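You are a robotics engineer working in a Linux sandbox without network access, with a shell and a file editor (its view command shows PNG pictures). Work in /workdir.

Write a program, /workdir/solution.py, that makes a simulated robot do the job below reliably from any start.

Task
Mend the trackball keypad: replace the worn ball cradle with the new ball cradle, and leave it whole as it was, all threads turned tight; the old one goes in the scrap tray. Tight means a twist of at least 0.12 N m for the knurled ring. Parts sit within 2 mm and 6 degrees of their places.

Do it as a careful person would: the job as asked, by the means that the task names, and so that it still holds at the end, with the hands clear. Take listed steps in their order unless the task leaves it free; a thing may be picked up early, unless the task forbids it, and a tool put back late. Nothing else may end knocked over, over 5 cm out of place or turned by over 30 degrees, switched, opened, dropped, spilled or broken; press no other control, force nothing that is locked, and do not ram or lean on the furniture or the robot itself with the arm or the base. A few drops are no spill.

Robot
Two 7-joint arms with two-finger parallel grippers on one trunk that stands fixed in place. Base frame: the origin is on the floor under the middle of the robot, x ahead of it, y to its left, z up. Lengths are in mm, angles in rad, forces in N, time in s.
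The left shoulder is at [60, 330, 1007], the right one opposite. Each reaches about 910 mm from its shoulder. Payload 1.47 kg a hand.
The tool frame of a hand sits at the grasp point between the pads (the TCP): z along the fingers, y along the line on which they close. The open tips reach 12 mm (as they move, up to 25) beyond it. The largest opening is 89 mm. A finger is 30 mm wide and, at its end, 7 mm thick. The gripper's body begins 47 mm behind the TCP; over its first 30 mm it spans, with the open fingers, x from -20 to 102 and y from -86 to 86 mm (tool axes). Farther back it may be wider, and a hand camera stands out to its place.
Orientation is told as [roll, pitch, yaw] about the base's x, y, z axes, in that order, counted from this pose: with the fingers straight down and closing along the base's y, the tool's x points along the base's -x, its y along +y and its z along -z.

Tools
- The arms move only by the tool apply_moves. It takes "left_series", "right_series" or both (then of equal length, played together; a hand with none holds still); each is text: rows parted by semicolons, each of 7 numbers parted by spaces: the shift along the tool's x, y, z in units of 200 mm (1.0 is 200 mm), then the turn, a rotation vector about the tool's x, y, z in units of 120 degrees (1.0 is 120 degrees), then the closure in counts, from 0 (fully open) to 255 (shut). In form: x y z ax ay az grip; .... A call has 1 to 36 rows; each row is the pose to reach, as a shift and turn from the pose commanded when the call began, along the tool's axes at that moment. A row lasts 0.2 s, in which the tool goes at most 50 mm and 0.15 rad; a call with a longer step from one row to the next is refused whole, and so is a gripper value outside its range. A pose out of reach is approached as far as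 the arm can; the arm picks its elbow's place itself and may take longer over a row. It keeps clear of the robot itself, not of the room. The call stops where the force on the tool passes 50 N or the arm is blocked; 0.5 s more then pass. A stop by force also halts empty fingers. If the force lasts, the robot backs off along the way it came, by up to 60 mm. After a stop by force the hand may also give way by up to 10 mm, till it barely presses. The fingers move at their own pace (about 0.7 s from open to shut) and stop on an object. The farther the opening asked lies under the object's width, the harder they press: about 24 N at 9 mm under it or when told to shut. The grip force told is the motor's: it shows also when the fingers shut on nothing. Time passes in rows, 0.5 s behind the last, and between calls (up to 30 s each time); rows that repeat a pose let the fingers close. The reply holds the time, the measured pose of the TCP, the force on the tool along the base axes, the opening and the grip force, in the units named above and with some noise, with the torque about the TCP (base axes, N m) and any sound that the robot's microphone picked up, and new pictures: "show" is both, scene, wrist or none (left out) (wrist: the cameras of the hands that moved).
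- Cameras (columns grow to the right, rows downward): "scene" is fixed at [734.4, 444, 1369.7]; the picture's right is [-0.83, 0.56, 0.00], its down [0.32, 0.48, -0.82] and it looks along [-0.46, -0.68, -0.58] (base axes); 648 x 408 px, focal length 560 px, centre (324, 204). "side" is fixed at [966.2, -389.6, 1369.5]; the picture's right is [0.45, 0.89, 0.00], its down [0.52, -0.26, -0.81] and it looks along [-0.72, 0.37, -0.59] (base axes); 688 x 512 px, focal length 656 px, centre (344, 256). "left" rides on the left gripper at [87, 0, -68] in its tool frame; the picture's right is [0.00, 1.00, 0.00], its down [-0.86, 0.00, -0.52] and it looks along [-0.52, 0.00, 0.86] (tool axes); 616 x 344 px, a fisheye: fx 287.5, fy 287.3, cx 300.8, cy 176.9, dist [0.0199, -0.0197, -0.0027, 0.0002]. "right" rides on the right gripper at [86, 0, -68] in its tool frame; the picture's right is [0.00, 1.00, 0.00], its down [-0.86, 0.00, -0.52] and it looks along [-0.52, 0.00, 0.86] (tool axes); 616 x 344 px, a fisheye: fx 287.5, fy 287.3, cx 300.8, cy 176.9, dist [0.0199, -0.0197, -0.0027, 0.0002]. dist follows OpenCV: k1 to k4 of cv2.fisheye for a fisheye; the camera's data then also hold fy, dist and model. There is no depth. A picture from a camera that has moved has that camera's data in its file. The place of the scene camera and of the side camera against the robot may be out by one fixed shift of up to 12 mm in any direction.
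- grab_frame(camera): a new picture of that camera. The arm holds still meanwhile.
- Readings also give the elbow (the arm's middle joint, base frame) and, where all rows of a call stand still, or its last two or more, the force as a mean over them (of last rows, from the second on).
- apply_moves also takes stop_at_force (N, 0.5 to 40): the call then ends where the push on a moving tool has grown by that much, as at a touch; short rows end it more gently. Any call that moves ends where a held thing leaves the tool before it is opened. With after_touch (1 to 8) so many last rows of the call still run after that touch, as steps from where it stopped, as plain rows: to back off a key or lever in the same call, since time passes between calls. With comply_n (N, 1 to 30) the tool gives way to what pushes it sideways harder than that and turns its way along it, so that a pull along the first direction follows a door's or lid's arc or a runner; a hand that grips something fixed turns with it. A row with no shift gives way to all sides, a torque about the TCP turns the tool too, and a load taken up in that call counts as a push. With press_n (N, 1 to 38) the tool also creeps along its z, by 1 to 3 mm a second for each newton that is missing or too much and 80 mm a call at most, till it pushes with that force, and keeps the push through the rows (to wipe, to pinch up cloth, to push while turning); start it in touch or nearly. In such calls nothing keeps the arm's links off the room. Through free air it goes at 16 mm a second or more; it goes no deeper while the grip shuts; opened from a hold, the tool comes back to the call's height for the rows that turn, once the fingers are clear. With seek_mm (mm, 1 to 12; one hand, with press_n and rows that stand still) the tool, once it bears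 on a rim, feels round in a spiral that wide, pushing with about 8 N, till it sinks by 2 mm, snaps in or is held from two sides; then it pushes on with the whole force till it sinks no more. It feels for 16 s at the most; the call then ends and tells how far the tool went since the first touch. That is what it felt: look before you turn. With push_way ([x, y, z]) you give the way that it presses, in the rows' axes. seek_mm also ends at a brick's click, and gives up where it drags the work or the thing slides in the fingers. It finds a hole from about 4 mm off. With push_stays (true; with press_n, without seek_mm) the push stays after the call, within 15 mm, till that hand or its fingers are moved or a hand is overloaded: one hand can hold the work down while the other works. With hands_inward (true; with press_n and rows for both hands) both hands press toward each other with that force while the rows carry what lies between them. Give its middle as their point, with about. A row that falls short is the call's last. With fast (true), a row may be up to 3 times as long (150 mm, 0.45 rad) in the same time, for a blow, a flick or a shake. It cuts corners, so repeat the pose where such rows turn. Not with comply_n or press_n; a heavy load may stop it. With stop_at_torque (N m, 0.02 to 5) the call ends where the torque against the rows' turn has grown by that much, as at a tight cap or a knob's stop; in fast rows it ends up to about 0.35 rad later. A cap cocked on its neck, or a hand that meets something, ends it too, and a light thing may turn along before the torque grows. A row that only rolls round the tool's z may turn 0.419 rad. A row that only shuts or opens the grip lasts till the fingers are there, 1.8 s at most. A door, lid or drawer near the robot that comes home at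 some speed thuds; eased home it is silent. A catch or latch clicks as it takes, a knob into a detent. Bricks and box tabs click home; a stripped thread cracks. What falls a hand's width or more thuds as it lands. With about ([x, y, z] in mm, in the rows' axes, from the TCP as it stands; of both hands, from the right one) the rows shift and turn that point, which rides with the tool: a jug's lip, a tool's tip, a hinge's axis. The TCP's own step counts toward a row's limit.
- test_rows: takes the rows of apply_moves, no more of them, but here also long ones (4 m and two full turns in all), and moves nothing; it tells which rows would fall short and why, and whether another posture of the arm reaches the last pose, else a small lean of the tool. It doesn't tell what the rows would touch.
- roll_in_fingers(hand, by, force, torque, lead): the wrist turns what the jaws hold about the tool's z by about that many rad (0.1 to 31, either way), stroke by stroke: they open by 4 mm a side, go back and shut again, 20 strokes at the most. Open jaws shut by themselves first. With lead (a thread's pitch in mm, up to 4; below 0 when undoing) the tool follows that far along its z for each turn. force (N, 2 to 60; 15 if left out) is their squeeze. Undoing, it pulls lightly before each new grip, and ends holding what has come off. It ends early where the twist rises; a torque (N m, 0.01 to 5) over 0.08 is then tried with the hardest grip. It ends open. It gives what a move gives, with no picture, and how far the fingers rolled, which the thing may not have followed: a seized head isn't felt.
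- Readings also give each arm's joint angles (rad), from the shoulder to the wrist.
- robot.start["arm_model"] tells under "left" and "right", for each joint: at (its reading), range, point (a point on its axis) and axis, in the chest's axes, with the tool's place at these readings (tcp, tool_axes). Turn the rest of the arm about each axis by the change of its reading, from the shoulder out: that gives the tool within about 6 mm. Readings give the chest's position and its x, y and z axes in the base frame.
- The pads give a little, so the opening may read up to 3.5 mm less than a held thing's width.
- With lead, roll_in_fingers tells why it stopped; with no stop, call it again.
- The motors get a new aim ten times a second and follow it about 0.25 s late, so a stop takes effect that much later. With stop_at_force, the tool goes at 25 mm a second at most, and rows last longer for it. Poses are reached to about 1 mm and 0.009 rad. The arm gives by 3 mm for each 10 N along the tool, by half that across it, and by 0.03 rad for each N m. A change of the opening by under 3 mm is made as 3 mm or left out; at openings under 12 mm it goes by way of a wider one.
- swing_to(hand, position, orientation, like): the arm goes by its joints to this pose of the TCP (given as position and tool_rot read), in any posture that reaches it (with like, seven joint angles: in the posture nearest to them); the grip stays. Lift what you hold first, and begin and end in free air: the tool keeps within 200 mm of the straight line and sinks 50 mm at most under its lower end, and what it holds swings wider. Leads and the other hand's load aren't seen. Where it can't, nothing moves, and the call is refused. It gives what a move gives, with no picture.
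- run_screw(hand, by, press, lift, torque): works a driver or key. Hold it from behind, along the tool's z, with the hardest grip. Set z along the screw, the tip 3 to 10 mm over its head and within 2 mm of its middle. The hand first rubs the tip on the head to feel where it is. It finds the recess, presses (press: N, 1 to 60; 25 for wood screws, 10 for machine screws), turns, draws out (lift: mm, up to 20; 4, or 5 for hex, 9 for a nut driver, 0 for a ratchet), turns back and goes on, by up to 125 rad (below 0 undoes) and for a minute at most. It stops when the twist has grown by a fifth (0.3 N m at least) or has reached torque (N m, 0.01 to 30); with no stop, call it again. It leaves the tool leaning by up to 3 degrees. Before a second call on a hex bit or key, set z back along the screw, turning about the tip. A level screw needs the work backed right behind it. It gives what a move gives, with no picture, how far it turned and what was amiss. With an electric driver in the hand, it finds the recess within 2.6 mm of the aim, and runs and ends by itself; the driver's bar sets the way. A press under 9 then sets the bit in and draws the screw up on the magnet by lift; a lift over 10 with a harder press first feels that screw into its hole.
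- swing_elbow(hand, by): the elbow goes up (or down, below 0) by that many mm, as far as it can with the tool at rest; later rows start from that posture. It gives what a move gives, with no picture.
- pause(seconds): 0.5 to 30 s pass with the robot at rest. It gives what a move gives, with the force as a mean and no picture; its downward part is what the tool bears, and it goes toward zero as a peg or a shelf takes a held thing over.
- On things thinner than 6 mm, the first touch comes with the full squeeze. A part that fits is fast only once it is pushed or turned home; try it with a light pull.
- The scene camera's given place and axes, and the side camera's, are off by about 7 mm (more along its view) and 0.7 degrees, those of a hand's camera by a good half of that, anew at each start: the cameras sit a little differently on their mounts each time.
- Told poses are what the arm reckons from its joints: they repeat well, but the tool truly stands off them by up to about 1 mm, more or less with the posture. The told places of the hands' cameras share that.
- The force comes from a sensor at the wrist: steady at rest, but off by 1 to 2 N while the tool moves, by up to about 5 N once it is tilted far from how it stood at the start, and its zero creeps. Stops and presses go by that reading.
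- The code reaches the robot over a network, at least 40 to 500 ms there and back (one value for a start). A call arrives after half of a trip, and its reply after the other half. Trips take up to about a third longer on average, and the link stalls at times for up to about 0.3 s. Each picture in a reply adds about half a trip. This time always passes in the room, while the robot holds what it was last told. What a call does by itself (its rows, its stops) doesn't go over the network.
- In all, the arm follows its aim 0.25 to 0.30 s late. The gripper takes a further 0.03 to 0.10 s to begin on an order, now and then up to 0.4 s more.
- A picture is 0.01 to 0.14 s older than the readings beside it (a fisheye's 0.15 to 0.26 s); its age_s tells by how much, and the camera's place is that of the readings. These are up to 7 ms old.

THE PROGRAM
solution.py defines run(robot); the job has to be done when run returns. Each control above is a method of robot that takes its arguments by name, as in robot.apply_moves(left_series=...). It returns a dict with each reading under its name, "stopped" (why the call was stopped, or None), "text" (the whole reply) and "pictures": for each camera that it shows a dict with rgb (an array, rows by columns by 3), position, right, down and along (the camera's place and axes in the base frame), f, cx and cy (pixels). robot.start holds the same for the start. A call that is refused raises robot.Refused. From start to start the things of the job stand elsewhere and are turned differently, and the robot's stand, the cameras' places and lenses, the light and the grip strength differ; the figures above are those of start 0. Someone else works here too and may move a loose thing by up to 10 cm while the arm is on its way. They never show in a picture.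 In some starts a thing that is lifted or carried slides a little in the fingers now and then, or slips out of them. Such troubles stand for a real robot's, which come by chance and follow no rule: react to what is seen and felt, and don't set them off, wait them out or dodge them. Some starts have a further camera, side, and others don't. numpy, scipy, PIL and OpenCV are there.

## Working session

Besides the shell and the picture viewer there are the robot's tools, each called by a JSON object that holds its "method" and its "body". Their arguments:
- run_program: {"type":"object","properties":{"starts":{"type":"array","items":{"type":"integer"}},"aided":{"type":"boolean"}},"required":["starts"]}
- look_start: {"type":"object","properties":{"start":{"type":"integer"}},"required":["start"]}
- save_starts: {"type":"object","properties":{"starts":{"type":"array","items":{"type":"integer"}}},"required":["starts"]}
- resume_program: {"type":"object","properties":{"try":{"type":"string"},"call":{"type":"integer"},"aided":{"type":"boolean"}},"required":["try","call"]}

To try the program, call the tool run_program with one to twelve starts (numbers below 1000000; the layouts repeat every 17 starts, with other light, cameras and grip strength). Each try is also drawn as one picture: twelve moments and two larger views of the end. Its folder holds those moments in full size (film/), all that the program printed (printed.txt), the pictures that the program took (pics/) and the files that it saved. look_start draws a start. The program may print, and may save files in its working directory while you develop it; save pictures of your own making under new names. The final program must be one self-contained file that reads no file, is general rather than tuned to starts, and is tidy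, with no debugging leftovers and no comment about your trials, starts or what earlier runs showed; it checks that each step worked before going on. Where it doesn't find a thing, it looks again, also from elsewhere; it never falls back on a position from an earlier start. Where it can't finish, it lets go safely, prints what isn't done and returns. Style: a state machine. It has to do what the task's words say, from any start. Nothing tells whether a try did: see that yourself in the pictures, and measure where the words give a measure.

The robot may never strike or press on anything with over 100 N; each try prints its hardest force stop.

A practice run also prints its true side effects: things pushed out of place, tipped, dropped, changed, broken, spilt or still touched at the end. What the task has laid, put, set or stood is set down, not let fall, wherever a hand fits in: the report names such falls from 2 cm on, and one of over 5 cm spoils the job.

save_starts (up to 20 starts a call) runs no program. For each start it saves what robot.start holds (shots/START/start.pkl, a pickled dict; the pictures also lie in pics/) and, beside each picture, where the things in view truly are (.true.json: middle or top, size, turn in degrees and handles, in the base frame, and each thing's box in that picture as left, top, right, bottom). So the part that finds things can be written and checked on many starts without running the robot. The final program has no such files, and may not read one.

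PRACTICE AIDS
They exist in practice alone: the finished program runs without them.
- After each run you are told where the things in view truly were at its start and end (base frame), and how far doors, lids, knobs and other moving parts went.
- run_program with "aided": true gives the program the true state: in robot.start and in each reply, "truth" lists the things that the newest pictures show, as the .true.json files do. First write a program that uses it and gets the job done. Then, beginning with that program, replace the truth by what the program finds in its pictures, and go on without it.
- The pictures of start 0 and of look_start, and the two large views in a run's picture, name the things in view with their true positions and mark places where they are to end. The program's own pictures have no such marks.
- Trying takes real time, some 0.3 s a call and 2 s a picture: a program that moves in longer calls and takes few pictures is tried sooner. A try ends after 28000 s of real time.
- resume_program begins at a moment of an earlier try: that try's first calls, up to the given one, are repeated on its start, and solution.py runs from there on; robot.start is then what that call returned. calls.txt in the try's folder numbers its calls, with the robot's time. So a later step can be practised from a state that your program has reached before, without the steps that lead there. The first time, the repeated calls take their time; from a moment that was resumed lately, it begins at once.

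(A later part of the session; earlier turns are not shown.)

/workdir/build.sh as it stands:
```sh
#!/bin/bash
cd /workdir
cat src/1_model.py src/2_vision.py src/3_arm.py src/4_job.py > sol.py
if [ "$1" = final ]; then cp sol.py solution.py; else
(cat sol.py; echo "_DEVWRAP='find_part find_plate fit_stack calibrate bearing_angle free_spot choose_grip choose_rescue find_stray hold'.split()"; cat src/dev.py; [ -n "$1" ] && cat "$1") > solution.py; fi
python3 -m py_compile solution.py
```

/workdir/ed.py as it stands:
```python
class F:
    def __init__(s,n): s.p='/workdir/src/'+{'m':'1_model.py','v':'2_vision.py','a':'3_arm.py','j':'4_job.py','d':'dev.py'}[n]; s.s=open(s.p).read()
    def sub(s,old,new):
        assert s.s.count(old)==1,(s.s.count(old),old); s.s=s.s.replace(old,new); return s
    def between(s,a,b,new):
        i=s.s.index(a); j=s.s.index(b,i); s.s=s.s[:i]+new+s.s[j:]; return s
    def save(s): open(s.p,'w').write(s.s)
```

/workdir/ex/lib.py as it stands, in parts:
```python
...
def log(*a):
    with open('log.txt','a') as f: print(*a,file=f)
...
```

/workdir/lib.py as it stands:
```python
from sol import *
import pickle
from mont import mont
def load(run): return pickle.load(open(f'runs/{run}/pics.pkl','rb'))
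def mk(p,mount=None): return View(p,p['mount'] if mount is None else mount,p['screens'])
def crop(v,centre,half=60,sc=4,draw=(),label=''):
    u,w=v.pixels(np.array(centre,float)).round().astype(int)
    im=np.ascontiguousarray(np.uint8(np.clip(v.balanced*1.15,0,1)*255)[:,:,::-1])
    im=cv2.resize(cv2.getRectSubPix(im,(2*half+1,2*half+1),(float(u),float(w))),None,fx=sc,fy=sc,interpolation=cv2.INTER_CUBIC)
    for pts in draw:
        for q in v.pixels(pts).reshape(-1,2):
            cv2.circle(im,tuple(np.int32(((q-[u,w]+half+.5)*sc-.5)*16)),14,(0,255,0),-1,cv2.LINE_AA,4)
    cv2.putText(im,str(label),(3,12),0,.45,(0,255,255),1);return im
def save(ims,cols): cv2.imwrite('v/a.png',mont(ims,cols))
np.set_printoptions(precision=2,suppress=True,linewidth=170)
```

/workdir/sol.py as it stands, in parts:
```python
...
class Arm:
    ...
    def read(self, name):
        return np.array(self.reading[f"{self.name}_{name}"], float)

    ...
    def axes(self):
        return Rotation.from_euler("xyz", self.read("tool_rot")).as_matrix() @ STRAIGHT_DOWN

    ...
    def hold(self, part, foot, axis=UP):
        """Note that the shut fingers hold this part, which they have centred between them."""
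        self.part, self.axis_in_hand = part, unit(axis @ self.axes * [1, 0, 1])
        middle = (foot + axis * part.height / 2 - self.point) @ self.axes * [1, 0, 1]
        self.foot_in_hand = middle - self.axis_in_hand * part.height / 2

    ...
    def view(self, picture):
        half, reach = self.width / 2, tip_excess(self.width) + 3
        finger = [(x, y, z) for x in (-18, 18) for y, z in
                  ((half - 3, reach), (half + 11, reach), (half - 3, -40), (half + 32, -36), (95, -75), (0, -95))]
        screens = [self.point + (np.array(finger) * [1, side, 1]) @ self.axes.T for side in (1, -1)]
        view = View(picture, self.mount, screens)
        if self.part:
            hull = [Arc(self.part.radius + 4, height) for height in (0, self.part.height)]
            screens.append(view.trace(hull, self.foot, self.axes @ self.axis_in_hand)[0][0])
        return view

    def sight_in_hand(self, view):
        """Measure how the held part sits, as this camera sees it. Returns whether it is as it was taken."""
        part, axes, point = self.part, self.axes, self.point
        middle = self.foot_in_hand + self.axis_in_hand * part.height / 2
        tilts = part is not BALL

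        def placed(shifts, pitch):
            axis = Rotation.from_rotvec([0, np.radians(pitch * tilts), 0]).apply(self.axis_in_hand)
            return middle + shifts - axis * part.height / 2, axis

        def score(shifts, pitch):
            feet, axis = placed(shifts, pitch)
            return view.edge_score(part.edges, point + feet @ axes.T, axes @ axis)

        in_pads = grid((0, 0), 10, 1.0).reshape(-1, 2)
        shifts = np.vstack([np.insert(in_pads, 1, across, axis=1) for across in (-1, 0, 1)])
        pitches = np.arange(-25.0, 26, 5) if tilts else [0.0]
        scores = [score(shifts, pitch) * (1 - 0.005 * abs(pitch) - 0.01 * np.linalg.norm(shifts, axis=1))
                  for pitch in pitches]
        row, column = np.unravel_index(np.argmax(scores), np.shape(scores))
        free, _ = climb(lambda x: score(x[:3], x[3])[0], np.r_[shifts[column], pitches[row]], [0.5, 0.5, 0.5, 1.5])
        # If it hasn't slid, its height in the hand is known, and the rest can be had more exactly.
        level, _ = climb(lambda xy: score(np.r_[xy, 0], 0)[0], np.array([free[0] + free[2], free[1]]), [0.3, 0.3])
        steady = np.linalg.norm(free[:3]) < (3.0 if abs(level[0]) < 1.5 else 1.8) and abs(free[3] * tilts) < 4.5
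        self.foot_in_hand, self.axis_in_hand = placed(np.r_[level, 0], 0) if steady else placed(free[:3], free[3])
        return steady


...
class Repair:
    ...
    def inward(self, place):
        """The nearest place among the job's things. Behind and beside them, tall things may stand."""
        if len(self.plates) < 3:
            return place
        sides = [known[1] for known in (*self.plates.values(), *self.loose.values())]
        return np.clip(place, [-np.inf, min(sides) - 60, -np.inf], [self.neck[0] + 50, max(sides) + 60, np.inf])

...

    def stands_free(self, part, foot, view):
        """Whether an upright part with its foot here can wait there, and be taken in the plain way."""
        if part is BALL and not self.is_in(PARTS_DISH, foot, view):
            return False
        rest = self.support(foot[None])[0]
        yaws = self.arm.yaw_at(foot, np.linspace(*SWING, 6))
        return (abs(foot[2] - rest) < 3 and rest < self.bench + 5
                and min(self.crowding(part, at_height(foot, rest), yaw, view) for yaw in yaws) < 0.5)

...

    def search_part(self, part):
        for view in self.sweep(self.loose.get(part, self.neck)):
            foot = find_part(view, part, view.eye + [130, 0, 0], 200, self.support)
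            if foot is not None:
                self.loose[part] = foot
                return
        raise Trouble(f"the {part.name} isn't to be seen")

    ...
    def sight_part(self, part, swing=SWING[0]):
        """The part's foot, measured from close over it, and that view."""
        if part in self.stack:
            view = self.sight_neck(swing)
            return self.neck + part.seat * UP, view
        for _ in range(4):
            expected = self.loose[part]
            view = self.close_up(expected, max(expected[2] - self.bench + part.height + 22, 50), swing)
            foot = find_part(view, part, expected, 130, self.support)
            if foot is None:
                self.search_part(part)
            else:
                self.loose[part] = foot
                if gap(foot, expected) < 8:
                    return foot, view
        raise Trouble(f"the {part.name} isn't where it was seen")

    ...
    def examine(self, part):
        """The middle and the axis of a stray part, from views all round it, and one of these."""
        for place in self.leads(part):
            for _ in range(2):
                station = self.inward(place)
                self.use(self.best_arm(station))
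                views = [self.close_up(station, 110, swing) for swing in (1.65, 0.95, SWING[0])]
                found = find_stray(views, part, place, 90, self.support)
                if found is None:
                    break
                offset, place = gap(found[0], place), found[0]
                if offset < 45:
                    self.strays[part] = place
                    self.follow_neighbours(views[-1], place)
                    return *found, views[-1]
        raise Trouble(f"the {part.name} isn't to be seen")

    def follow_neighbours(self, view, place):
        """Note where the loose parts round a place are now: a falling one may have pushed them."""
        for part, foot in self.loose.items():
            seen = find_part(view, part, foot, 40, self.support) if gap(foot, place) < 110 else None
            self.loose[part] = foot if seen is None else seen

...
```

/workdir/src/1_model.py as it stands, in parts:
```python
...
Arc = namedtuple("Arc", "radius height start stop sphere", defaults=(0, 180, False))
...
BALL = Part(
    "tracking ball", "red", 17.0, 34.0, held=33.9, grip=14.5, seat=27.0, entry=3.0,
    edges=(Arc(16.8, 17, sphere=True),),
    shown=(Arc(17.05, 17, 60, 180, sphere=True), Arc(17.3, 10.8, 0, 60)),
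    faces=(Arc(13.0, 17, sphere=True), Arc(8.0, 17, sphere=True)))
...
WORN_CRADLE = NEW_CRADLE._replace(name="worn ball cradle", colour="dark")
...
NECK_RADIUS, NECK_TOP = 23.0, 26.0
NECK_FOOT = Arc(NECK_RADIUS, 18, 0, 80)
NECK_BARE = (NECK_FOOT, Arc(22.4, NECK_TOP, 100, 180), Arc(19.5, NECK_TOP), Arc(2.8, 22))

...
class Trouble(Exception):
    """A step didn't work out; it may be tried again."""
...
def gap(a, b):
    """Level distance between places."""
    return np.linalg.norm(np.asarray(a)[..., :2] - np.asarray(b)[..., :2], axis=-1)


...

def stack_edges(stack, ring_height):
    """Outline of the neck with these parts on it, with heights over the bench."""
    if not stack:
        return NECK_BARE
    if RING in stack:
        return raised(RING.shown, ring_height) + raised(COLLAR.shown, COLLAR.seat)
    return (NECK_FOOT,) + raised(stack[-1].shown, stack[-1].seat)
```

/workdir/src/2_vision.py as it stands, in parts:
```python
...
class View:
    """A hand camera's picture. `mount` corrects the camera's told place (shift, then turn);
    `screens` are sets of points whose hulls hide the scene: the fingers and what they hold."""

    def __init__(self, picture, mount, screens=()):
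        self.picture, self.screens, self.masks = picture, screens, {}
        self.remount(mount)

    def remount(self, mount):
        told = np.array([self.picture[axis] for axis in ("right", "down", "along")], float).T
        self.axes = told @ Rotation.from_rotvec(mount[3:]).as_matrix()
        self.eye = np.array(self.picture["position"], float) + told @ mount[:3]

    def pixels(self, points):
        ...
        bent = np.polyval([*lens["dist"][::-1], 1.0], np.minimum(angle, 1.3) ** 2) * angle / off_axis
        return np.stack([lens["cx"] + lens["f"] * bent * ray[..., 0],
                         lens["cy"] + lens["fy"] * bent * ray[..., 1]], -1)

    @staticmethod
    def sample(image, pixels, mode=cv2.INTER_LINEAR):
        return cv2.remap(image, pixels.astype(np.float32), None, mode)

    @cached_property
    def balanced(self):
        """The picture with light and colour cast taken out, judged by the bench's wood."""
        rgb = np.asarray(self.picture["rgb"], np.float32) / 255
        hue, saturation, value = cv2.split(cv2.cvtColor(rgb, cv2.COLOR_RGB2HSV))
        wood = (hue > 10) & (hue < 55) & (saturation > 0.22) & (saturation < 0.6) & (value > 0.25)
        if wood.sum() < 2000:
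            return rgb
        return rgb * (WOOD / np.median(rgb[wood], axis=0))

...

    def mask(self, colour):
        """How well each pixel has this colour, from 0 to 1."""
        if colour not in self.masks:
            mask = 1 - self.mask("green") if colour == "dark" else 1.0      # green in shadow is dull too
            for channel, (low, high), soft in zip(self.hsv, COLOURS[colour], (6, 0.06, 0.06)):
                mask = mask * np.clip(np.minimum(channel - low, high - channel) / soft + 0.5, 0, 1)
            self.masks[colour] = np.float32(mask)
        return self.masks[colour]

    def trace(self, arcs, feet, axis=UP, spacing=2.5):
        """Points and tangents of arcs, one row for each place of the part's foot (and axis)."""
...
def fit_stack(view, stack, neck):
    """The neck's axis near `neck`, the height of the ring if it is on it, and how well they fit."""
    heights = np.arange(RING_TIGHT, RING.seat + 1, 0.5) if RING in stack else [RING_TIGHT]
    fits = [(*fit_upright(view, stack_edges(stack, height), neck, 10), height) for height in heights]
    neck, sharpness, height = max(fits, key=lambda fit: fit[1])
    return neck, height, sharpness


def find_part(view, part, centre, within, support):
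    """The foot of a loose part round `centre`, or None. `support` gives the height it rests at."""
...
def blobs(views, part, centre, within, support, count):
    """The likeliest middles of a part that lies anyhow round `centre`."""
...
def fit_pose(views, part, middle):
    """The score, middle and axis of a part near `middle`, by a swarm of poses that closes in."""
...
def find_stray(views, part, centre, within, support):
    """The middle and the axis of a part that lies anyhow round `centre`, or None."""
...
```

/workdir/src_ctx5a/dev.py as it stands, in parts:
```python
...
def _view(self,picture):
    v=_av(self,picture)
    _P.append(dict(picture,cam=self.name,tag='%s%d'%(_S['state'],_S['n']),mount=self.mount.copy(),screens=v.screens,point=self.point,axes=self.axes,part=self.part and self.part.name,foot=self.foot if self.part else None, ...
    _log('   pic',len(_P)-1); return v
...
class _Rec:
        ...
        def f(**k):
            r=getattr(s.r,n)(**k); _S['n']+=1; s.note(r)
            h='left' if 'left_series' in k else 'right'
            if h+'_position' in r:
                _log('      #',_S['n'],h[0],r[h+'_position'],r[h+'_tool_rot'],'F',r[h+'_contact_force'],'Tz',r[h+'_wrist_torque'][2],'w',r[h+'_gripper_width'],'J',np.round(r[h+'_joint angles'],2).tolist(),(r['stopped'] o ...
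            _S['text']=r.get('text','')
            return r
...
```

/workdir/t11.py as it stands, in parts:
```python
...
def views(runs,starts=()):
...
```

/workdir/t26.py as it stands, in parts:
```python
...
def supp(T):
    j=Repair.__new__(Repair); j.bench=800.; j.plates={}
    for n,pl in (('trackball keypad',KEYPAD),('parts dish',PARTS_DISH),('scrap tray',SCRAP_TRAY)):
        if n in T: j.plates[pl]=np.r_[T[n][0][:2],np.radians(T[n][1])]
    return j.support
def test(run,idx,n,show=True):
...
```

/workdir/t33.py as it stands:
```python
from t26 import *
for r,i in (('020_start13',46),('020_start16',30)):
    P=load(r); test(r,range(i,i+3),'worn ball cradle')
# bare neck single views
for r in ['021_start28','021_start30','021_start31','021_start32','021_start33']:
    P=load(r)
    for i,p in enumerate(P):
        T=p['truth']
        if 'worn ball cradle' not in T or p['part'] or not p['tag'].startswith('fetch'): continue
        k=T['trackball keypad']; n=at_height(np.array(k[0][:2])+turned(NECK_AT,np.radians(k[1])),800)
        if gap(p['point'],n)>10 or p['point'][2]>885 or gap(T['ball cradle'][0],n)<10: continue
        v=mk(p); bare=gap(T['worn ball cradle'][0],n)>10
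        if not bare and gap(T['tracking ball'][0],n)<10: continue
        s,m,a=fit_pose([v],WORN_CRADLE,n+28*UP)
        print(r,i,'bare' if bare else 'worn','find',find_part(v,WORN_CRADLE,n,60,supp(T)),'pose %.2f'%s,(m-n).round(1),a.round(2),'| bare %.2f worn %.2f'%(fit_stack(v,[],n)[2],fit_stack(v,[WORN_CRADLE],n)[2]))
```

```bash
cd /workdir && cat > e1.py <<'E'
from ed import F
F('m').sub('''def stack_edges(stack, ring_height):''','''def stack_edges(stack, ring_height):''').sub('''NECK_BARE = (''','''NECK_HULL = (Arc(NECK_RADIUS + 1, 18), Arc(NECK_RADIUS + 1, NECK_TOP))
NECK_BARE = (''').save()
v=F('v')
v.between('''    def __init__(self, picture, mount, screens=()):''','''    def remount(''','''    def __init__(self, picture, mount):
        self.picture, self.masks = picture, {}
        self.remount(mount)
        rows, columns = np.indices(np.shape(picture["rgb"])[:2])
        self.clear = np.float32(np.hypot(columns - picture["cx"], rows - picture["cy"]) < 1.04 * picture["f"])

''')
v.sub('''`mount` corrects the camera's told place (shift, then turn);
    `screens` are sets of points whose hulls hide the scene: the fingers and what they hold."""''','''`mount` corrects the camera's told place (shift, then turn).
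    `clear` is 1 where the picture is to be searched, 0 on the hand and beyond the lens's circle."""''')
v.between('''    @cached_property
    def clear(self):''','''    def mask(self, colour):''','''    def hide(self, points):
        """Leave the hull of these points out of all searches."""
        cv2.fillConvexPoly(self.clear, cv2.convexHull(np.int32(self.pixels(np.reshape(points, (-1, 3))))), 0)

''')
v.save()
F('a').between('''        screens = [self.point + (np.array(finger)''','''    def sight_in_hand(''','''        view = View(picture, self.mount)
        for side in (1, -1):
            view.hide(self.point + (np.array(finger) * [1, side, 1]) @ self.axes.T)
        if self.part:
            hull = [Arc(self.part.radius + 4, height) for height in (0, self.part.height)]
            view.hide(view.trace(hull, self.foot, self.axes @ self.axis_in_hand)[0])
        return view

''').save()
j=F('j')
j.sub('''    def search_part(self, part):
''','''    def hide_neck(self, view):
        """The neck looks much like the worn cradle."""
        view.hide(view.trace(NECK_HULL, self.neck)[0])

    def find_loose(self, view, part, centre, within):
        self.hide_neck(view)
        return find_part(view, part, centre, within, self.support)

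    def search_part(self, part):
''')
j.sub("foot = find_part(view, part, view.eye + [130, 0, 0], 200, self.support)","foot = self.find_loose(view, part, view.eye + [130, 0, 0], 200)")
j.sub("foot = find_part(view, part, expected, 130, self.support)","foot = self.find_loose(view, part, expected, 130)")
j.sub("seen = find_part(view, part, foot, 40, self.support) if","seen = self.find_loose(view, part, foot, 40) if")
j.sub('''                found = find_stray(views, part, place, 90, self.support)
''','''                if part is WORN_CRADLE and not self.is_on_neck(part, views):
                    for view in views:
                        self.hide_neck(view)
                found = find_stray(views, part, place, 90, self.support)
''')
j.sub('''    def stands_free(self, part, foot, view):''','''    def is_on_neck(self, cradle, views):
        """Whether a cradle may lie on the neck, which doesn't clearly show bare in these views."""
        bare, taken = (np.mean([fit_stack(view, stack, self.neck)[2] for view in views]) for stack in ([], [cradle]))
        return not self.stack and bare < taken + 0.2

    def stands_free(self, part, foot, view):''')
j.save()
d=F('d')
d.sub("screens=v.screens,","clear=np.packbits(v.clear>0),").save()
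E
python3 e1.py && cat > /tmp/mk.py <<'E'
import re
s=open('/workdir/lib.py').read()
s=s.replace("def mk(p,mount=None): return View(p,p['mount'] if mount is None else mount,p['screens'])","""def mk(p,mount=None):
    v=View(p,p['mount'] if mount is None else mount)
    for s in p.get('screens',()): v.hide(s)
    if 'clear' in p: v.clear=np.float32(np.unpackbits(p['clear'])[:v.clear.size].reshape(v.clear.shape))
    return v""")
open('/workdir/lib.py','w').write(s)
E
python3 /tmp/mk.py; cat > ex/drop_ball.py <<'E'
exec(open('/workdir/ex/drop.py').read()) if 0 else None
E
rm ex/drop_ball.py; sed 's/^_WANT=.*/_WANT=lambda p,g: p in ("tracking ball","worn ball cradle")/; s/^_SEED=1/_SEED=2/' ex/drop.py > ex/drop2.py; ./build.sh ex/drop2.py; python3 t33.py | head -3
```

```text
start13 46 cradle | OK 2.24 (flip 2.25) err [-0.   2.3  1.5] tilt 7/0 ; OK 1.12 (flip 1.21) err [-6.4  7.4 16.4] tilt 123/0 ; 1.30@[580  -6 842] 2s
start16 30 cradle | OK 2.34 (flip 2.34) err [-1.1  0.9 -4.4] tilt 19/0 ; 1.12@[468 -81 852] ; 1.23@[474  16 861] 2s
021_start28 23 worn find [624.82 -90.57 818.  ] pose 2.51 [-8.2 -1.4 37.5] [-0.4   0.03  0.91] | bare 1.17 worn 1.52
```

{"method": "run_program", "body": {"starts": [34,36,38,39], "aided": true}}

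```text
start 34: the program ran to its end; ended at 1357 s after 473 calls; force stops 0; side effects: none; picture: runs/022_start34/film.png
truly, at the start (base frame, mm): trackball keypad middle [493.0, -129.0, 814.0], turned -102.0 degrees; ball cradle middle [619.0, -103.0, 808.0], turned -157.0 degrees; tracking ball middle [468.0, -185.0, 844.0], turned -102.0 degrees; ball collar middle [468.0, -185.0, 838.0], turned -102.0 degrees; knurled ring middle [468.0, -185.0, 825.0], turned -102.0 degrees; scrap tray inside top [485.0, 55.0, 804.0], turned -90.0 degrees; dummy spring middle [485.0, -495.0, 814.0], turned -90.0 degrees; contact leaf middle [585.0, -531.0, 819.0], turned -90.0 degrees; parts dish middle [580.0, -295.0, 809.0], turned -90.0 degrees; giant switch housing middle [485.0, -575.0, 812.0], turned -87.0 degrees; slotted holder middle [585.0, -555.0, 806.0], turned -90.0 degrees; light module middle [585.0, -581.0, 819.0], turned -90.0 degrees; keyboard switch middle [718.0, -430.0, 812.0], turned -98.0 degrees; keyboard switch middle [721.0, -395.0, 812.0], turned -89.0 degrees; keyboard switch middle [720.0, -359.0, 812.0], turned -84.0 degrees; keyboard switch middle [718.0, -466.0, 812.0], turned -92.0 degrees
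truly, at the end (base frame, mm): trackball keypad middle [493.0, -129.0, 814.0], turned -102.0 degrees; ball cradle middle [468.0, -185.0, 830.0], turned 135.0 degrees; tracking ball middle [503.0, -532.0, 817.0], turned 3.0 degrees; ball collar middle [592.0, -198.0, 812.0], turned -108.0 degrees; knurled ring middle [457.0, -281.0, 807.0], turned 6.0 degrees; worn ball cradle middle [487.0, 55.0, 812.0], turned -106.0 degrees; scrap tray inside top [485.0, 55.0, 804.0], turned -90.0 degrees; dummy spring middle [479.0, -501.0, 814.0], turned -94.0 degrees; giant switch housing middle [485.0, -577.0, 812.0], turned -89.0 degrees; water jug middle [550.0, 340.0, 884.0], turned 90.0 degrees; contact leaf middle [585.0, -531.0, 819.0], turned -90.0 degrees; light module middle [585.0, -581.0, 819.0], turned -90.0 degrees; slotted holder middle [585.0, -555.0, 806.0], turned -90.0 degrees; lamp plinth middle [540.0, -690.0, 810.0], turned -90.0 degrees
truly, parts that move: switch opener lever turns from 60 (shut) to 0 (open) degrees: 60 at the start, 60 to 60 on the way, 60 at the end
DROP g ball 13/17 z 821.0 tilt 123 off 31 neck 170
set_down: dropped
DROP cradle 6/26 z 831.0 tilt 27 off 22 neck 45
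set_down: dropped
DROP g ball 16/18 z 817.0 tilt 122 off 349 neck 349
insert: dropped
rescue: the tracking ball isn't to be seen
rescue: the tracking ball isn't to be seen
rescue: the tracking ball isn't to be seen
rescue: the tracking ball isn't to be seen
rescue: the tracking ball isn't to be seen
rescue: the tracking ball isn't to be seen
rescue: the tracking ball isn't to be seen
rescue: the tracking ball isn't to be seen
rescue: the tracking ball isn't to be seen
rescue: the tracking ball isn't to be seen
rescue: the tracking ball isn't to be seen
Not done: the tracking ball to the keypad's neck.
Not done: the ball collar to the keypad's neck.
Not done: the knurled ring to the keypad's neck.
Not done: tightening the ring.

start 36: the program ran to its end; ended at 706 s after 314 calls; force stops 0; side effects: none; picture: runs/022_start36/film.png
truly, at the start (base frame, mm): trackball keypad middle [515.0, 32.0, 814.0], turned -107.0 degrees; ball cradle middle [415.0, -167.0, 808.0], turned 87.0 degrees; tracking ball middle [486.0, -22.0, 844.0], turned -107.0 degrees; ball collar middle [486.0, -22.0, 838.0], turned -107.0 degrees; knurled ring middle [486.0, -22.0, 825.0], turned -107.0 degrees; scrap tray inside top [435.0, 205.0, 804.0], turned -90.0 degrees; scrap tray middle [435.0, 205.0, 809.0], turned -90.0 degrees; parts dish middle [530.0, -145.0, 809.0], turned -90.0 degrees; dummy spring middle [435.0, -345.0, 814.0], turned -90.0 degrees; switch opener lever middle [701.0, 10.0, 1016.0], turned to 60.0 degrees (shut 60.0, open 0.0); electric screwdriver middle [495.0, 307.0, 808.0], turned -10.0 degrees; contact leaf middle [535.0, -381.0, 819.0], turned -90.0 degrees; giant switch housing middle [435.0, -425.0, 812.0], turned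 -87.0 degrees; slotted holder middle [535.0, -405.0, 806.0], turned -90.0 degrees; keyboard switch middle [670.0, -209.0, 812.0], turned -84.0 degrees; light module middle [535.0, -431.0, 819.0], turned -90.0 degrees
truly, at the end (base frame, mm): trackball keypad middle [515.0, 32.0, 814.0], turned -107.0 degrees; ball cradle middle [486.0, -22.0, 830.0], turned 132.0 degrees; tracking ball middle [486.0, -22.0, 844.0], turned -70.0 degrees; ball collar middle [486.0, -22.0, 838.0], turned -107.0 degrees; knurled ring middle [486.0, -22.0, 825.0], turned 93.0 degrees; worn ball cradle middle [437.0, 205.0, 812.0], turned 138.0 degrees; scrap tray inside top [435.0, 205.0, 804.0], turned -90.0 degrees; water jug middle [500.0, 490.0, 884.0], turned 90.0 degrees; giant switch housing middle [435.0, -425.0, 812.0], turned -87.0 degrees; dummy spring middle [435.0, -345.0, 814.0], turned -90.0 degrees; lamp plinth middle [490.0, -540.0, 810.0], turned -90.0 degrees; light module middle [535.0, -431.0, 819.0], turned -90.0 degrees; contact leaf middle [535.0, -381.0, 819.0], turned -90.0 degrees; electric screwdriver middle [495.0, 307.0, 808.0], turned -10.0 degrees; slotted holder middle [535.0, -405.0, 806.0], turned -90.0 degrees; scrap tray middle [435.0, 205.0, 809.0], turned -90.0 degrees
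truly, parts that move: switch opener lever turns from 60 (shut) to 0 (open) degrees: 60 at the start, 60 to 60 on the way, 60 at the end
DROP g ball 6/15 z 817.0 tilt 113 off 32 neck 67
set_down: dropped
DROP cradle 3/24 z 834.0 tilt 0 off 22 neck 18
set_down: dropped
DROP g ball 10/15 z 817.0 tilt 73 off 42 neck 69
insert: dropped
The ring is tight at 0.21 N m.
The keypad is mended, and the worn cradle is in the scrap tray.

start 38: the program ran to its end; ended at 811 s after 335 calls; force stops 0; side effects: none; picture: runs/022_start38/film.png
truly, at the start (base frame, mm): trackball keypad middle [603.0, -53.0, 814.0], turned -85.0 degrees; ball cradle middle [503.0, -145.0, 808.0], turned 13.0 degrees; tracking ball middle [597.0, -114.0, 844.0], turned -85.0 degrees; ball collar middle [597.0, -114.0, 838.0], turned -85.0 degrees; knurled ring middle [597.0, -114.0, 825.0], turned -85.0 degrees; scrap tray inside top [535.0, 105.0, 804.0], turned -90.0 degrees; scrap tray middle [535.0, 105.0, 809.0], turned -90.0 degrees; dummy spring middle [535.0, -445.0, 814.0], turned -90.0 degrees; electric screwdriver middle [595.0, 207.0, 808.0], turned -10.0 degrees; parts dish middle [630.0, -245.0, 809.0], turned -90.0 degrees; giant switch housing middle [535.0, -525.0, 812.0], turned -87.0 degrees; contact leaf middle [635.0, -481.0, 819.0], turned -90.0 degrees; slotted holder middle [635.0, -505.0, 806.0], turned -90.0 degrees; light module middle [635.0, -531.0, 819.0], turned -90.0 degrees; water jug middle [600.0, 390.0, 884.0], turned 90.0 degrees; keyboard switch middle [771.0, -345.0, 812.0], turned -89.0 degrees
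truly, at the end (base frame, mm): trackball keypad middle [604.0, -53.0, 814.0], turned -84.0 degrees; ball cradle middle [597.0, -114.0, 830.0], turned 34.0 degrees; tracking ball middle [597.0, -114.0, 844.0], turned 96.0 degrees; ball collar middle [598.0, -114.0, 838.0], turned -85.0 degrees; knurled ring middle [598.0, -114.0, 825.0], turned 44.0 degrees; worn ball cradle middle [536.0, 105.0, 812.0], turned -172.0 degrees; scrap tray inside top [535.0, 105.0, 804.0], turned -90.0 degrees; dummy spring middle [535.0, -445.0, 814.0], turned -90.0 degrees; giant switch housing middle [535.0, -525.0, 812.0], turned -87.0 degrees; water jug middle [600.0, 390.0, 884.0], turned 90.0 degrees; contact leaf middle [635.0, -481.0, 819.0], turned -90.0 degrees; light module middle [635.0, -531.0, 819.0], turned -90.0 degrees
truly, parts that move: switch opener lever turns from 60 (shut) to 0 (open) degrees: 60 at the start, 60 to 60 on the way, 60 at the end; switch force tester start button slides from 0 (shut) to 2 (open) mm: -0 at the start, -0 to -0 on the way, -0 at the end; switch force tester power button slides from 0 (shut) to 2 (open) mm: -0 at the start, -0 to -0 on the way, -0 at the end
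DROP g ball 11/15 z 817.0 tilt 58 off 51 neck 80
set_down: dropped
DROP cradle 4/25 z 834.0 tilt 0 off 33 neck 17
set_down: dropped
DROP g ball 12/15 z 817.0 tilt 120 off 143 neck 148
insert: dropped
rescue: the fingers met something beside the tracking ball
rescue: the fingers met something beside the tracking ball
The ring is tight at 0.20 N m.
The keypad is mended, and the worn cradle is in the scrap tray.

start 39: the program ran to its end; ended at 731 s after 340 calls; force stops 0; side effects: none; picture: runs/022_start39/film.png
truly, at the start (base frame, mm): trackball keypad middle [542.0, -71.0, 814.0], turned -100.0 degrees; ball cradle middle [485.0, -234.0, 808.0], turned 36.0 degrees; tracking ball middle [520.0, -127.0, 844.0], turned -100.0 degrees; ball collar middle [520.0, -127.0, 838.0], turned -100.0 degrees; knurled ring middle [520.0, -127.0, 825.0], turned -100.0 degrees; scrap tray inside top [485.0, 105.0, 804.0], turned -90.0 degrees; scrap tray middle [485.0, 105.0, 809.0], turned -90.0 degrees; electric screwdriver middle [545.0, 207.0, 808.0], turned -10.0 degrees; water jug middle [550.0, 390.0, 884.0], turned 90.0 degrees; dummy spring middle [485.0, -445.0, 814.0], turned -90.0 degrees; parts dish middle [580.0, -245.0, 809.0], turned -90.0 degrees; switch opener lever middle [751.0, -90.0, 1016.0], turned to 60.0 degrees (shut 60.0, open 0.0); rechargeable battery middle [770.0, 84.0, 811.0], turned -90.0 degrees; rechargeable battery middle [772.0, 120.0, 811.0], turned -91.0 degrees; rechargeable battery middle [770.0, 157.0, 811.0], turned -90.0 degrees; battery tray middle [770.0, 120.0, 810.0], turned -90.0 degrees
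truly, at the end (base frame, mm): trackball keypad middle [543.0, -71.0, 814.0], turned -100.0 degrees; ball cradle middle [520.0, -128.0, 830.0], turned 21.0 degrees; tracking ball middle [520.0, -128.0, 844.0], turned 9.0 degrees; ball collar middle [520.0, -127.0, 838.0], turned -93.0 degrees; knurled ring middle [520.0, -128.0, 825.0], turned 70.0 degrees; worn ball cradle middle [488.0, 106.0, 812.0], turned 57.0 degrees; scrap tray inside top [485.0, 105.0, 804.0], turned -90.0 degrees; dummy spring middle [485.0, -445.0, 814.0], turned -90.0 degrees; water jug middle [550.0, 390.0, 884.0], turned 90.0 degrees; giant switch housing middle [485.0, -525.0, 812.0], turned -87.0 degrees; contact leaf middle [585.0, -481.0, 819.0], turned -90.0 degrees; light module middle [585.0, -531.0, 819.0], turned -90.0 degrees; slotted holder middle [585.0, -505.0, 806.0], turned -90.0 degrees; lamp plinth middle [540.0, -640.0, 810.0], turned -90.0 degrees
truly, parts that move: switch opener lever turns from 60 (shut) to 0 (open) degrees: 60 at the start, 60 to 60 on the way, 60 at the end
DROP g ball 13/15 z 821.0 tilt 16 off 23 neck 111
set_down: dropped
DROP cradle 15/24 z 818.0 tilt 45 off 25 neck 135
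set_down: dropped
DROP g ball 14/15 z 844.0 tilt 80 off 1 neck 2
insert: dropped
The ring is tight at 0.20 N m.
The keypad is mended, and the worn cradle is in the scrap tray.
```

```bash
cd /workdir && grep -E "^==|DROP|find_stray|choose_rescue|!!|TRUE tracking|TRUE parts|TRUE trackball" runs/022_start38/log.txt | tail -n +45 | awk '/DROP/{n++} n>=1' | cut -c1-170 | head -70; grep -E "find_stray" runs/022_start3[469]/log.txt | cut -c1-170 | head -24
```

```text
DROP tracking ball ([738.0, -165.0, 817.0], 19.0, 120)
!! TROUBLE dropped call 191
== recover tracking ball right call 191 t 460.4
== rescue tracking ball right call 192 t 461.9
   find_stray .. tracking ball [601.11, -124.07, 800.44] 90 support -> None
   find_stray .. tracking ball [738.41, -162.3, 819.44] 90 support -> ([739.74, -164.38, 816.6] [0.0, 0.0, 1.0])
   choose_rescue tracking ball [739.74, -164.38, 816.6] [0.0, 0.0, 1.0] -> (. [739.74, -164.38, 814.1] -0.01 0.05)
!! TROUBLE the fingers met something beside the tracking ball call 203
== recover tracking ball right call 203 t 498.4
== rescue tracking ball right call 204 t 500.1
   find_stray .. tracking ball [739.74, -164.38, 800.44] 90 support -> ([739.1, -164.19, 817.26] [0.0, 0.0, 1.0])
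   choose_rescue tracking ball [739.1, -164.19, 817.26] [0.0, 0.0, 1.0] -> (. [739.1, -164.19, 814.76] -0.51 0.05)
!! TROUBLE the fingers met something beside the tracking ball call 211
== recover tracking ball right call 211 t 520.9
== rescue tracking ball right call 211 t 520.9
   find_stray .. tracking ball [739.1, -164.19, 800.44] 90 support -> ([738.94, -164.38, 817.4] [0.0, 0.0, 1.0])
   choose_rescue tracking ball [738.94, -164.38, 817.4] [0.0, 0.0, 1.0] -> (. [738.94, -164.38, 814.9] -1.21 0.05)
      TRUE tracking ball [739.0, -165.0, 817.0] 19.0 120
      TRUE tracking ball [739.0, -165.0, 841.0] 19.0 120
== set_down tracking ball right call 220 t 549.9
      TRUE tracking ball [739.0, -165.0, 859.0] 19.0 120
      TRUE tracking ball [634.0, -247.0, 859.0] 82.0 117
      TRUE tracking ball [635.0, -252.0, 859.0] 82.0 117
      TRUE tracking ball [635.0, -252.0, 827.0] 82.0 117
      TRUE tracking ball [635.0, -252.0, 821.0] 82.0 117
== rescue tracking ball right call 226 t 564.4
   find_stray .. tracking ball [634.51, -251.54, 800.44] 90 support -> ([635.74, -251.5, 821.65] [0.0, 0.0, 1.0])
== fetch tracking ball right call 230 t 574.8
      TRUE tracking ball [635.0, -252.0, 826.0] 82.0 117
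== insert tracking ball right call 238 t 592.0
      TRUE tracking ball [635.0, -252.0, 859.0] 82.0 117
      TRUE tracking ball [597.0, -115.0, 861.0] 96.0 116
      TRUE tracking ball [597.0, -114.0, 849.0] 96.0 116
      TRUE tracking ball [598.0, -114.0, 849.0] 96.0 116
      TRUE tracking ball [598.0, -114.0, 844.0] 96.0 116
== verify tracking ball right call 244 t 605.6
== fetch ball collar right call 245 t 607.0
== insert ball collar right call 253 t 622.7
== verify ball collar right call 259 t 639.6
== fetch knurled ring right call 260 t 641.3
== insert knurled ring right call 268 t 657.4
== verify knurled ring right call 275 t 680.5
== tighten knurled ring right call 276 t 682.2
      TRUE trackball keypad [604.0, -53.0, 814.0] -85.0 0
      TRUE tracking ball [597.0, -114.0, 844.0] 96.0 116
      TRUE trackball keypad [604.0, -53.0, 814.0] -84.0 0
      TRUE tracking ball [597.0, -113.0, 844.0] 96.0 116
      TRUE tracking ball [598.0, -113.0, 844.0] 96.0 116
      TRUE trackball keypad [604.0, -52.0, 814.0] -85.0 0
      TRUE tracking ball [597.0, -113.0, 844.0] 96.0 116
      TRUE trackball keypad [604.0, -53.0, 814.0] -84.0 0
      TRUE tracking ball [597.0, -114.0, 844.0] 96.0 116
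== inspect knurled ring right call 332 t 801.4
runs/022_start34/log.txt:   find_stray .. tracking ball [568.54, -281.05, 800.45] 90 support -> ([589.46, -304.22, 821.42] [0.0, 0.0, 1.0])
runs/022_start34/log.txt:   find_stray .. tracking ball [585.96, -296.22, 800.45] 90 support -> ([586.33, -296.43, 821.84] [0.0, 0.0, 1.0])
runs/022_start34/log.txt:   find_stray .. worn ball cradle [473.64, -118.15, 800.45] 90 support -> ([469.3, -139.46, 831.48] [-0.09, -0.48, 0.87])
runs/022_start34/log.txt:   find_stray .. worn ball cradle [592.0, 12.0, 800.45] 90 support -> ([592.75, 13.39, 808.67] [0.07, 0.0, 1.0])
runs/022_start34/log.txt:   find_stray .. tracking ball [468.25, -184.54, 800.45] 90 support -> None
runs/022_start34/log.txt:   find_stray .. tracking ball [501.22, 20.78, 823.45] 90 support -> None
runs/022_start34/log.txt:   find_stray .. tracking ball [451.22, 15.78, 819.45] 90 support -> None
runs/022_start34/log.txt:   find_stray .. tracking ball [458.73, 74.41, 823.45] 90 support -> None
runs/022_start34/log.txt:   find_stray .. tracking ball [468.25, -184.54, 800.45] 90 support -> None
runs/022_start34/log.txt:   find_stray .. tracking ball [499.9, 21.69, 823.45] 90 support -> None
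runs/022_start34/log.txt:   find_stray .. tracking ball [449.9, 21.69, 819.45] 90 support -> None
runs/022_start34/log.txt:   find_stray .. tracking ball [458.51, 75.84, 823.45] 90 support -> None
runs/022_start34/log.txt:   find_stray .. tracking ball [504.25, 84.06, 823.45] 90 support -> None
runs/022_start34/log.txt:   find_stray .. tracking ball [468.25, -184.54, 800.45] 90 support -> None
runs/022_start34/log.txt:   find_stray .. tracking ball [500.1, 21.91, 823.45] 90 support -> None
runs/022_start34/log.txt:   find_stray .. tracking ball [450.1, 21.91, 819.45] 90 support -> None
runs/022_start34/log.txt:   find_stray .. tracking ball [459.63, 75.74, 823.45] 90 support -> None
runs/022_start34/log.txt:   find_stray .. tracking ball [504.95, 83.96, 823.45] 90 support -> None
runs/022_start34/log.txt:   find_stray .. tracking ball [468.25, -184.54, 800.45] 90 support -> None
runs/022_start34/log.txt:   find_stray .. tracking ball [499.21, 21.57, 823.45] 90 support -> None
runs/022_start34/log.txt:   find_stray .. tracking ball [453.25, 66.21, 837.45] 90 support -> None
runs/022_start34/log.txt:   find_stray .. tracking ball [458.25, 21.21, 823.45] 90 support -> None
runs/022_start34/log.txt:   find_stray .. tracking ball [468.25, -184.54, 800.45] 90 support -> None
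runs/022_start34/log.txt:   find_stray .. tracking ball [500.81, 21.7, 823.45] 90 support -> None
```

```bash
cd /workdir && cat > t34.py <<'E'
from t26 import *
import re
for r in ('022_start34','022_start36','022_start38','022_start39'):
    P=load(r); pics=[]; n=0
    for l in open(f'runs/{r}/log.txt'):
        if l.startswith('   pic'): pics.append(int(l.split()[1]))
        if 'find_stray' in l:
            n+=1
            if n>9: break
            test(r,pics[-3:],'tracking ball' if 'tracking' in l else 'worn ball cradle')
P=load('022_start34')
for i,p in enumerate(P[:100]):
    if p['tag'].startswith('rescue') and p['point'][2]>1000:
        v=mk(p); print(i,p['cam'],p['point'].round(),['%.2f@%s'%(f[0],f[1].round().astype(int)) for f in (fit_pose([v],BALL,m) for m in blobs([v],BALL,v.eye+[130,0,0],220,supp(p['truth']),4))])
E
python3 t34.py
```

```text
start34 21 g ball | OK 4.72 (flip 4.72) err [-0.4 -0.2  0.3] tilt 73/123 ; OK 3.46 (flip 4.60) err [-5.6  3.1  7.3] tilt 111/123 ; 1.74@[ 577 -295  840] 2s
start34 25 g ball | OK 4.69 (flip 4.69) err [-0.7  0.6  0.7] tilt 96/123 ; OK 2.36 (flip 4.61) err [-8.3  4.7 12.5] tilt 139/123 ; OK 4.63 (flip 4.64) err [-0.7  0.5  0.9] tilt 92/123 2s
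start34 29 cradle | 1.37@[ 466 -182  824] ; OK 1.96 (flip 1.97) err [0.1 0.7 1. ] tilt 151/27 ; 0.96@[ 458 -177  843] 2s
start34 33 cradle | OK 2.87 (flip 2.88) err [-0.3  0.4  0.6] tilt 4/0 ; 1.60@[582  17 822] ; 0.91@[570  15 836] 2s
start34 47 g ball |  0s
start34 51 g ball | 1.64@[463  82 812] ; 1.20@[508  82 811] ; 1.28@[507  28 814] 1s
start34 54 g ball | 1.63@[463  82 813] ; 1.38@[508  28 811] ; 1.15@[511  83 807] 1s
start34 58 g ball | 1.36@[508  83 811] ; 1.47@[464  83 808] ; 1.47@[463  29 813] 1s
start34 69 g ball |  0s
start36 21 g ball | OK 3.57 (flip 3.57) err [-1.1  0.6 -0.4] tilt 83/113 ; OK 1.03 (flip 3.56) err [-3.1  6.3 18.9] tilt 107/113 ; OK 3.56 (flip 3.56) err [-1.1  0.5  0.1] tilt 115/113 2s
start36 25 g ball | OK 5.04 (flip 5.04) err [-0.3  0.5  0.2] tilt 78/113 ; OK 2.04 (flip 4.98) err [-4.5  3.6 12.2] tilt 28/113 ; OK 1.85 (flip 5.03) err [-2.8  5.9 12.5] tilt 49/113 2s
start36 29 cradle | OK 2.03 (flip 2.10) err [-1.4  0.5  1.6] tilt 175/0 ; 1.39@[483 -17 828] ; 1.43@[499  57 859] 2s
start36 33 cradle | OK 2.62 (flip 2.63) err [-1.3  0.5 -1.3] tilt 7/0 ; 1.20@[ 555 -178  800] ; 1.34@[ 491 -141  841] 2s
start36 47 g ball | OK 3.66 (flip 3.66) err [-0.9 -0.2 -0.3] tilt 80/73 ; OK 1.55 (flip 3.64) err [-6.2  4.5 14.4] tilt 117/73 ; 1.22@[484 -84 835] 1s
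start36 51 g ball | OK 5.03 (flip 5.03) err [-0.6  0.6 -0.2] tilt 70/74 ; OK 1.80 (flip 4.92) err [-5.3  4.1 13.8] tilt 104/74 ; OK 2.18 (flip 5.00) err [-3.5  5.3 10.9] tilt 62/74 2s
start38 21 g ball | OK 3.57 (flip 3.57) err [0.4 0.4 1.1] tilt 144/58 ; OK 2.58 (flip 3.56) err [-1.1  0.4  7. ] tilt 144/58 ; OK 3.57 (flip 3.57) err [0.2 0.4 1.4] tilt 72/58 2s
start38 24 g ball | OK 3.71 (flip 3.72) err [0.5 0.7 1.2] tilt 163/58 ; OK 1.30 (flip 3.65) err [-3.   4.6 17.5] tilt 127/58 ; OK 1.37 (flip 3.72) err [-3.   5.7 14.9] tilt 73/58 2s
start38 28 g ball | OK 4.85 (flip 4.85) err [1.  1.4 0.4] tilt 115/59 ; OK 1.71 (flip 4.72) err [-2.9  5.7 12.9] tilt 81/59 ; OK 1.09 (flip 4.78) err [-5.7  5.6 18.2] tilt 139/59 2s
start38 32 cradle | OK 1.97 (flip 1.98) err [0.6 1.5 1.6] tilt 176/0 ; 1.08@[582 -93 853] ; 1.42@[ 594 -108  830] 2s
start38 36 cradle | OK 2.83 (flip 2.83) err [1.7 1.  0.2] tilt 173/0 ; 1.26@[ 610 -223  814] ; 1.08@[ 648 -270  817] 2s
start38 50 g ball | 0.74@[ 707 -147  844] ; 0.40@[ 683 -137  865] ; 0.78@[ 705 -154  844] 1s
start38 54 g ball | OK 3.95 (flip 3.95) err [ 1.6  0.7 -0.1] tilt 74/120 ; OK 3.60 (flip 3.90) err [-0.7  1.6  2.9] tilt 154/120 ; 1.26@[ 724 -157  838] 1s
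start38 57 g ball | OK 3.89 (flip 3.89) err [1.  0.7 0.4] tilt 87/120 ; OK 3.32 (flip 3.84) err [-2.9  1.8  4.7] tilt 12/120 ; 0.97@[ 717 -159  839] 1s
start38 60 g ball | OK 3.91 (flip 3.91) err [0.9 0.8 0.5] tilt 73/120 ; OK 3.20 (flip 3.87) err [-3.1  1.7  5.7] tilt 121/120 ; 1.34@[ 725 -158  837] 1s
start39 21 g ball | OK 5.17 (flip 5.18) err [1.1 0.3 0.5] tilt 27/16 ; 1.25@[ 558 -224  846] ; OK 5.17 (flip 5.18) err [1.1 0.3 0.1] tilt 78/16 2s
start39 25 g ball | OK 5.07 (flip 5.07) err [0.8 0.4 0.2] tilt 111/16 ; OK 2.18 (flip 5.00) err [-0.9  5.6 12.3] tilt 39/16 ; OK 1.72 (flip 4.98) err [-1.4  6.9 15.8] tilt 60/16 2s
start39 29 cradle | OK 2.42 (flip 2.43) err [0.3 1.4 1. ] tilt 50/45 ; 1.07@[451 -14 805] ; 1.47@[487  12 832] 2s
start39 33 cradle | OK 2.56 (flip 2.56) err [1.6 0.1 0.3] tilt 130/0 ; 0.99@[ 600 -279  804] ; 1.30@[ 498 -317  805] 2s
start39 37 cradle | OK 2.69 (flip 2.69) err [ 1.4  0.6 -0.5] tilt 172/0 ; 1.09@[ 524 -392  829] ; 1.07@[ 527 -392  829] 2s
start39 41 cradle | OK 2.94 (flip 2.95) err [ 1.3  0.3 -0.4] tilt 172/0 ; 1.11@[ 456 -378  832] ; OK 1.20 (flip 1.39) err [ 0.6  6.  24.5] tilt 78/0 2s
start39 45 cradle | OK 2.74 (flip 2.74) err [ 1.8 -0.  -1. ] tilt 174/0 ; 1.11@[ 588 -413  838] ; 1.38@[ 499 -321  817] 2s
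start39 59 g ball | OK 4.81 (flip 4.81) err [1.  1.  1.2] tilt 101/80 ; OK 3.16 (flip 4.81) err [-3.2  2.6  8.1] tilt 21/80 ; OK 4.75 (flip 4.76) err [1.3 0.8 0.6] tilt 90/80 2s
50 right [ 399. -185. 1011.] ['2.03@[501  21 821]', '1.59@[457  17 826]', '2.02@[498  18 825]']
57 right [ 398.  -35. 1011.] ['1.81@[505  27 816]', '1.94@[457  75 824]', '1.37@[514  89 803]', '1.64@[460  26 818]']
61 right [ 398. -335. 1010.] ['4.19@[ 503 -534  814]', '3.94@[ 501 -532  817]']
62 right [ 398.  135. 1010.] ['1.65@[460  83 819]', '1.52@[509  27 810]', '1.59@[514  84 803]', '1.61@[452  34 836]']
63 right [ 399. -505. 1011.] ['4.38@[ 508 -535  807]', '4.31@[ 503 -532  816]', '4.38@[ 509 -535  806]', '4.34@[ 505 -533  813]']
64 right [ 489. -185. 1010.] ['1.88@[502  17 826]', '1.67@[463  25 813]', '1.88@[501  15 830]']
65 right [ 488.  -35. 1010.] ['2.02@[463  80 814]', '1.67@[461  23 828]', '1.67@[505  26 821]', '1.43@[510  85 809]']
66 right [ 489. -335. 1011.] ['4.44@[ 507 -539  806]', '4.28@[ 502 -528  820]', '0.45@[ 710 -349  810]']
67 right [ 489.  135. 1010.] ['1.40@[510  83 810]', '1.41@[503  32 829]', '1.68@[462  32 829]', '1.57@[463  82 818]']
68 right [ 488. -505. 1011.] ['4.36@[ 505 -534  809]', '4.36@[ 505 -534  809]', '0.36@[ 724 -348  813]', '4.28@[ 502 -531  818]']
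72 right [ 398. -185. 1010.] ['2.05@[498  18 824]', '1.65@[463  28 810]', '2.03@[495  15 829]', '2.05@[499  18 824]']
79 right [ 399.  -34. 1010.] ['1.94@[454  70 832]', '1.76@[503  26 818]', '1.66@[456  23 827]', '1.24@[511  84 810]']
83 right [ 398. -335. 1011.] ['3.66@[ 509 -540  806]', '3.42@[ 498 -528  822]']
84 right [ 398.  135. 1011.] ['1.75@[459  83 820]', '1.61@[514  85 805]', '1.57@[509  28 811]', '1.77@[455  33 832]']
88 right [ 398. -505. 1010.] ['4.15@[ 507 -534  809]', '4.15@[ 507 -534  808]', '4.12@[ 504 -533  814]', '4.02@[ 500 -530  821]']
89 right [ 488. -184. 1010.] ['1.81@[502  17 827]', '1.74@[463  27 810]', '1.81@[502  16 828]', '1.80@[503  19 824]']
90 right [ 488.  -34. 1010.] ['1.90@[463  79 819]', '1.46@[511  85 808]', '1.54@[461  23 830]', '1.65@[506  26 819]']
91 right [ 489. -335. 1011.] ['4.40@[ 505 -536  811]', '4.32@[ 503 -531  817]', '0.43@[ 714 -350  807]']
92 right [ 488.  135. 1010.] ['1.53@[511  83 809]', '1.52@[511  26 808]', '1.74@[462  33 830]', '1.61@[463  83 817]']
93 right [ 488. -505. 1010.] ['4.25@[ 505 -534  809]', '4.25@[ 505 -534  810]', '0.36@[ 722 -348  811]', '4.25@[ 505 -534  809]']
97 right [ 398. -185. 1010.] ['2.06@[502  21 820]', '1.71@[461  24 816]', '2.03@[497  16 827]']
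```

```bash
cd /workdir && cat > e1.py <<'E'
from ed import F
m=F('m')
m.sub('''# faces: where it shows its colour.
Part = namedtuple("Part", "name colour radius height held grip seat entry edges shown faces")''','''# faces: where it shows its colour. match: the least score at which it is recognised when it lies anyhow.
Part = namedtuple("Part", "name colour radius height held grip seat entry match edges shown faces")''')
m.sub("seat=22.3, entry=30.0,","seat=22.3, entry=30.0, match=1.95,").sub("seat=26.0, entry=13.0,","seat=26.0, entry=13.0, match=1.95,").sub("seat=27.0, entry=3.0,","seat=27.0, entry=3.0, match=2.7,").sub("seat=22.0, entry=5.0,","seat=22.0, entry=5.0, match=1.95,")
m.sub('''name="worn ball cradle", colour="dark")''','''name="worn ball cradle", colour="dark", match=1.7)''').save()
F('v').sub("if score < 1.95:","if score < part.match:").save()
j=F('j')
j.between('''                near = gap(middle, self.inward(middle)) < 130''','''                    tried.append(middle)''','''                near = part is BALL or (gap(middle, self.inward(middle)) < 130 and middle[0] > self.neck[0] - 220)
                fresh = gap(tried[1:] or [[0, 0]], middle).min() > 40
                if near and fresh and fit_pose([view], part, middle)[0] > 0.85 * part.match:
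''')
j.sub('''                    return *found, views[-1]
        raise Trouble(''','''                    return *found, views[-1]
        self.failures += 3
        raise Trouble(''')
j.save()
E
python3 e1.py; sed 's/^_WANT=.*/_WANT=lambda p,g: p=="new ball cradle" or (g and p!="tracking ball")/; s/^_SEED=1/_SEED=3/' ex/drop.py > ex/drop3.py; ./build.sh ex/drop3.py
```

```text
(no output)
```

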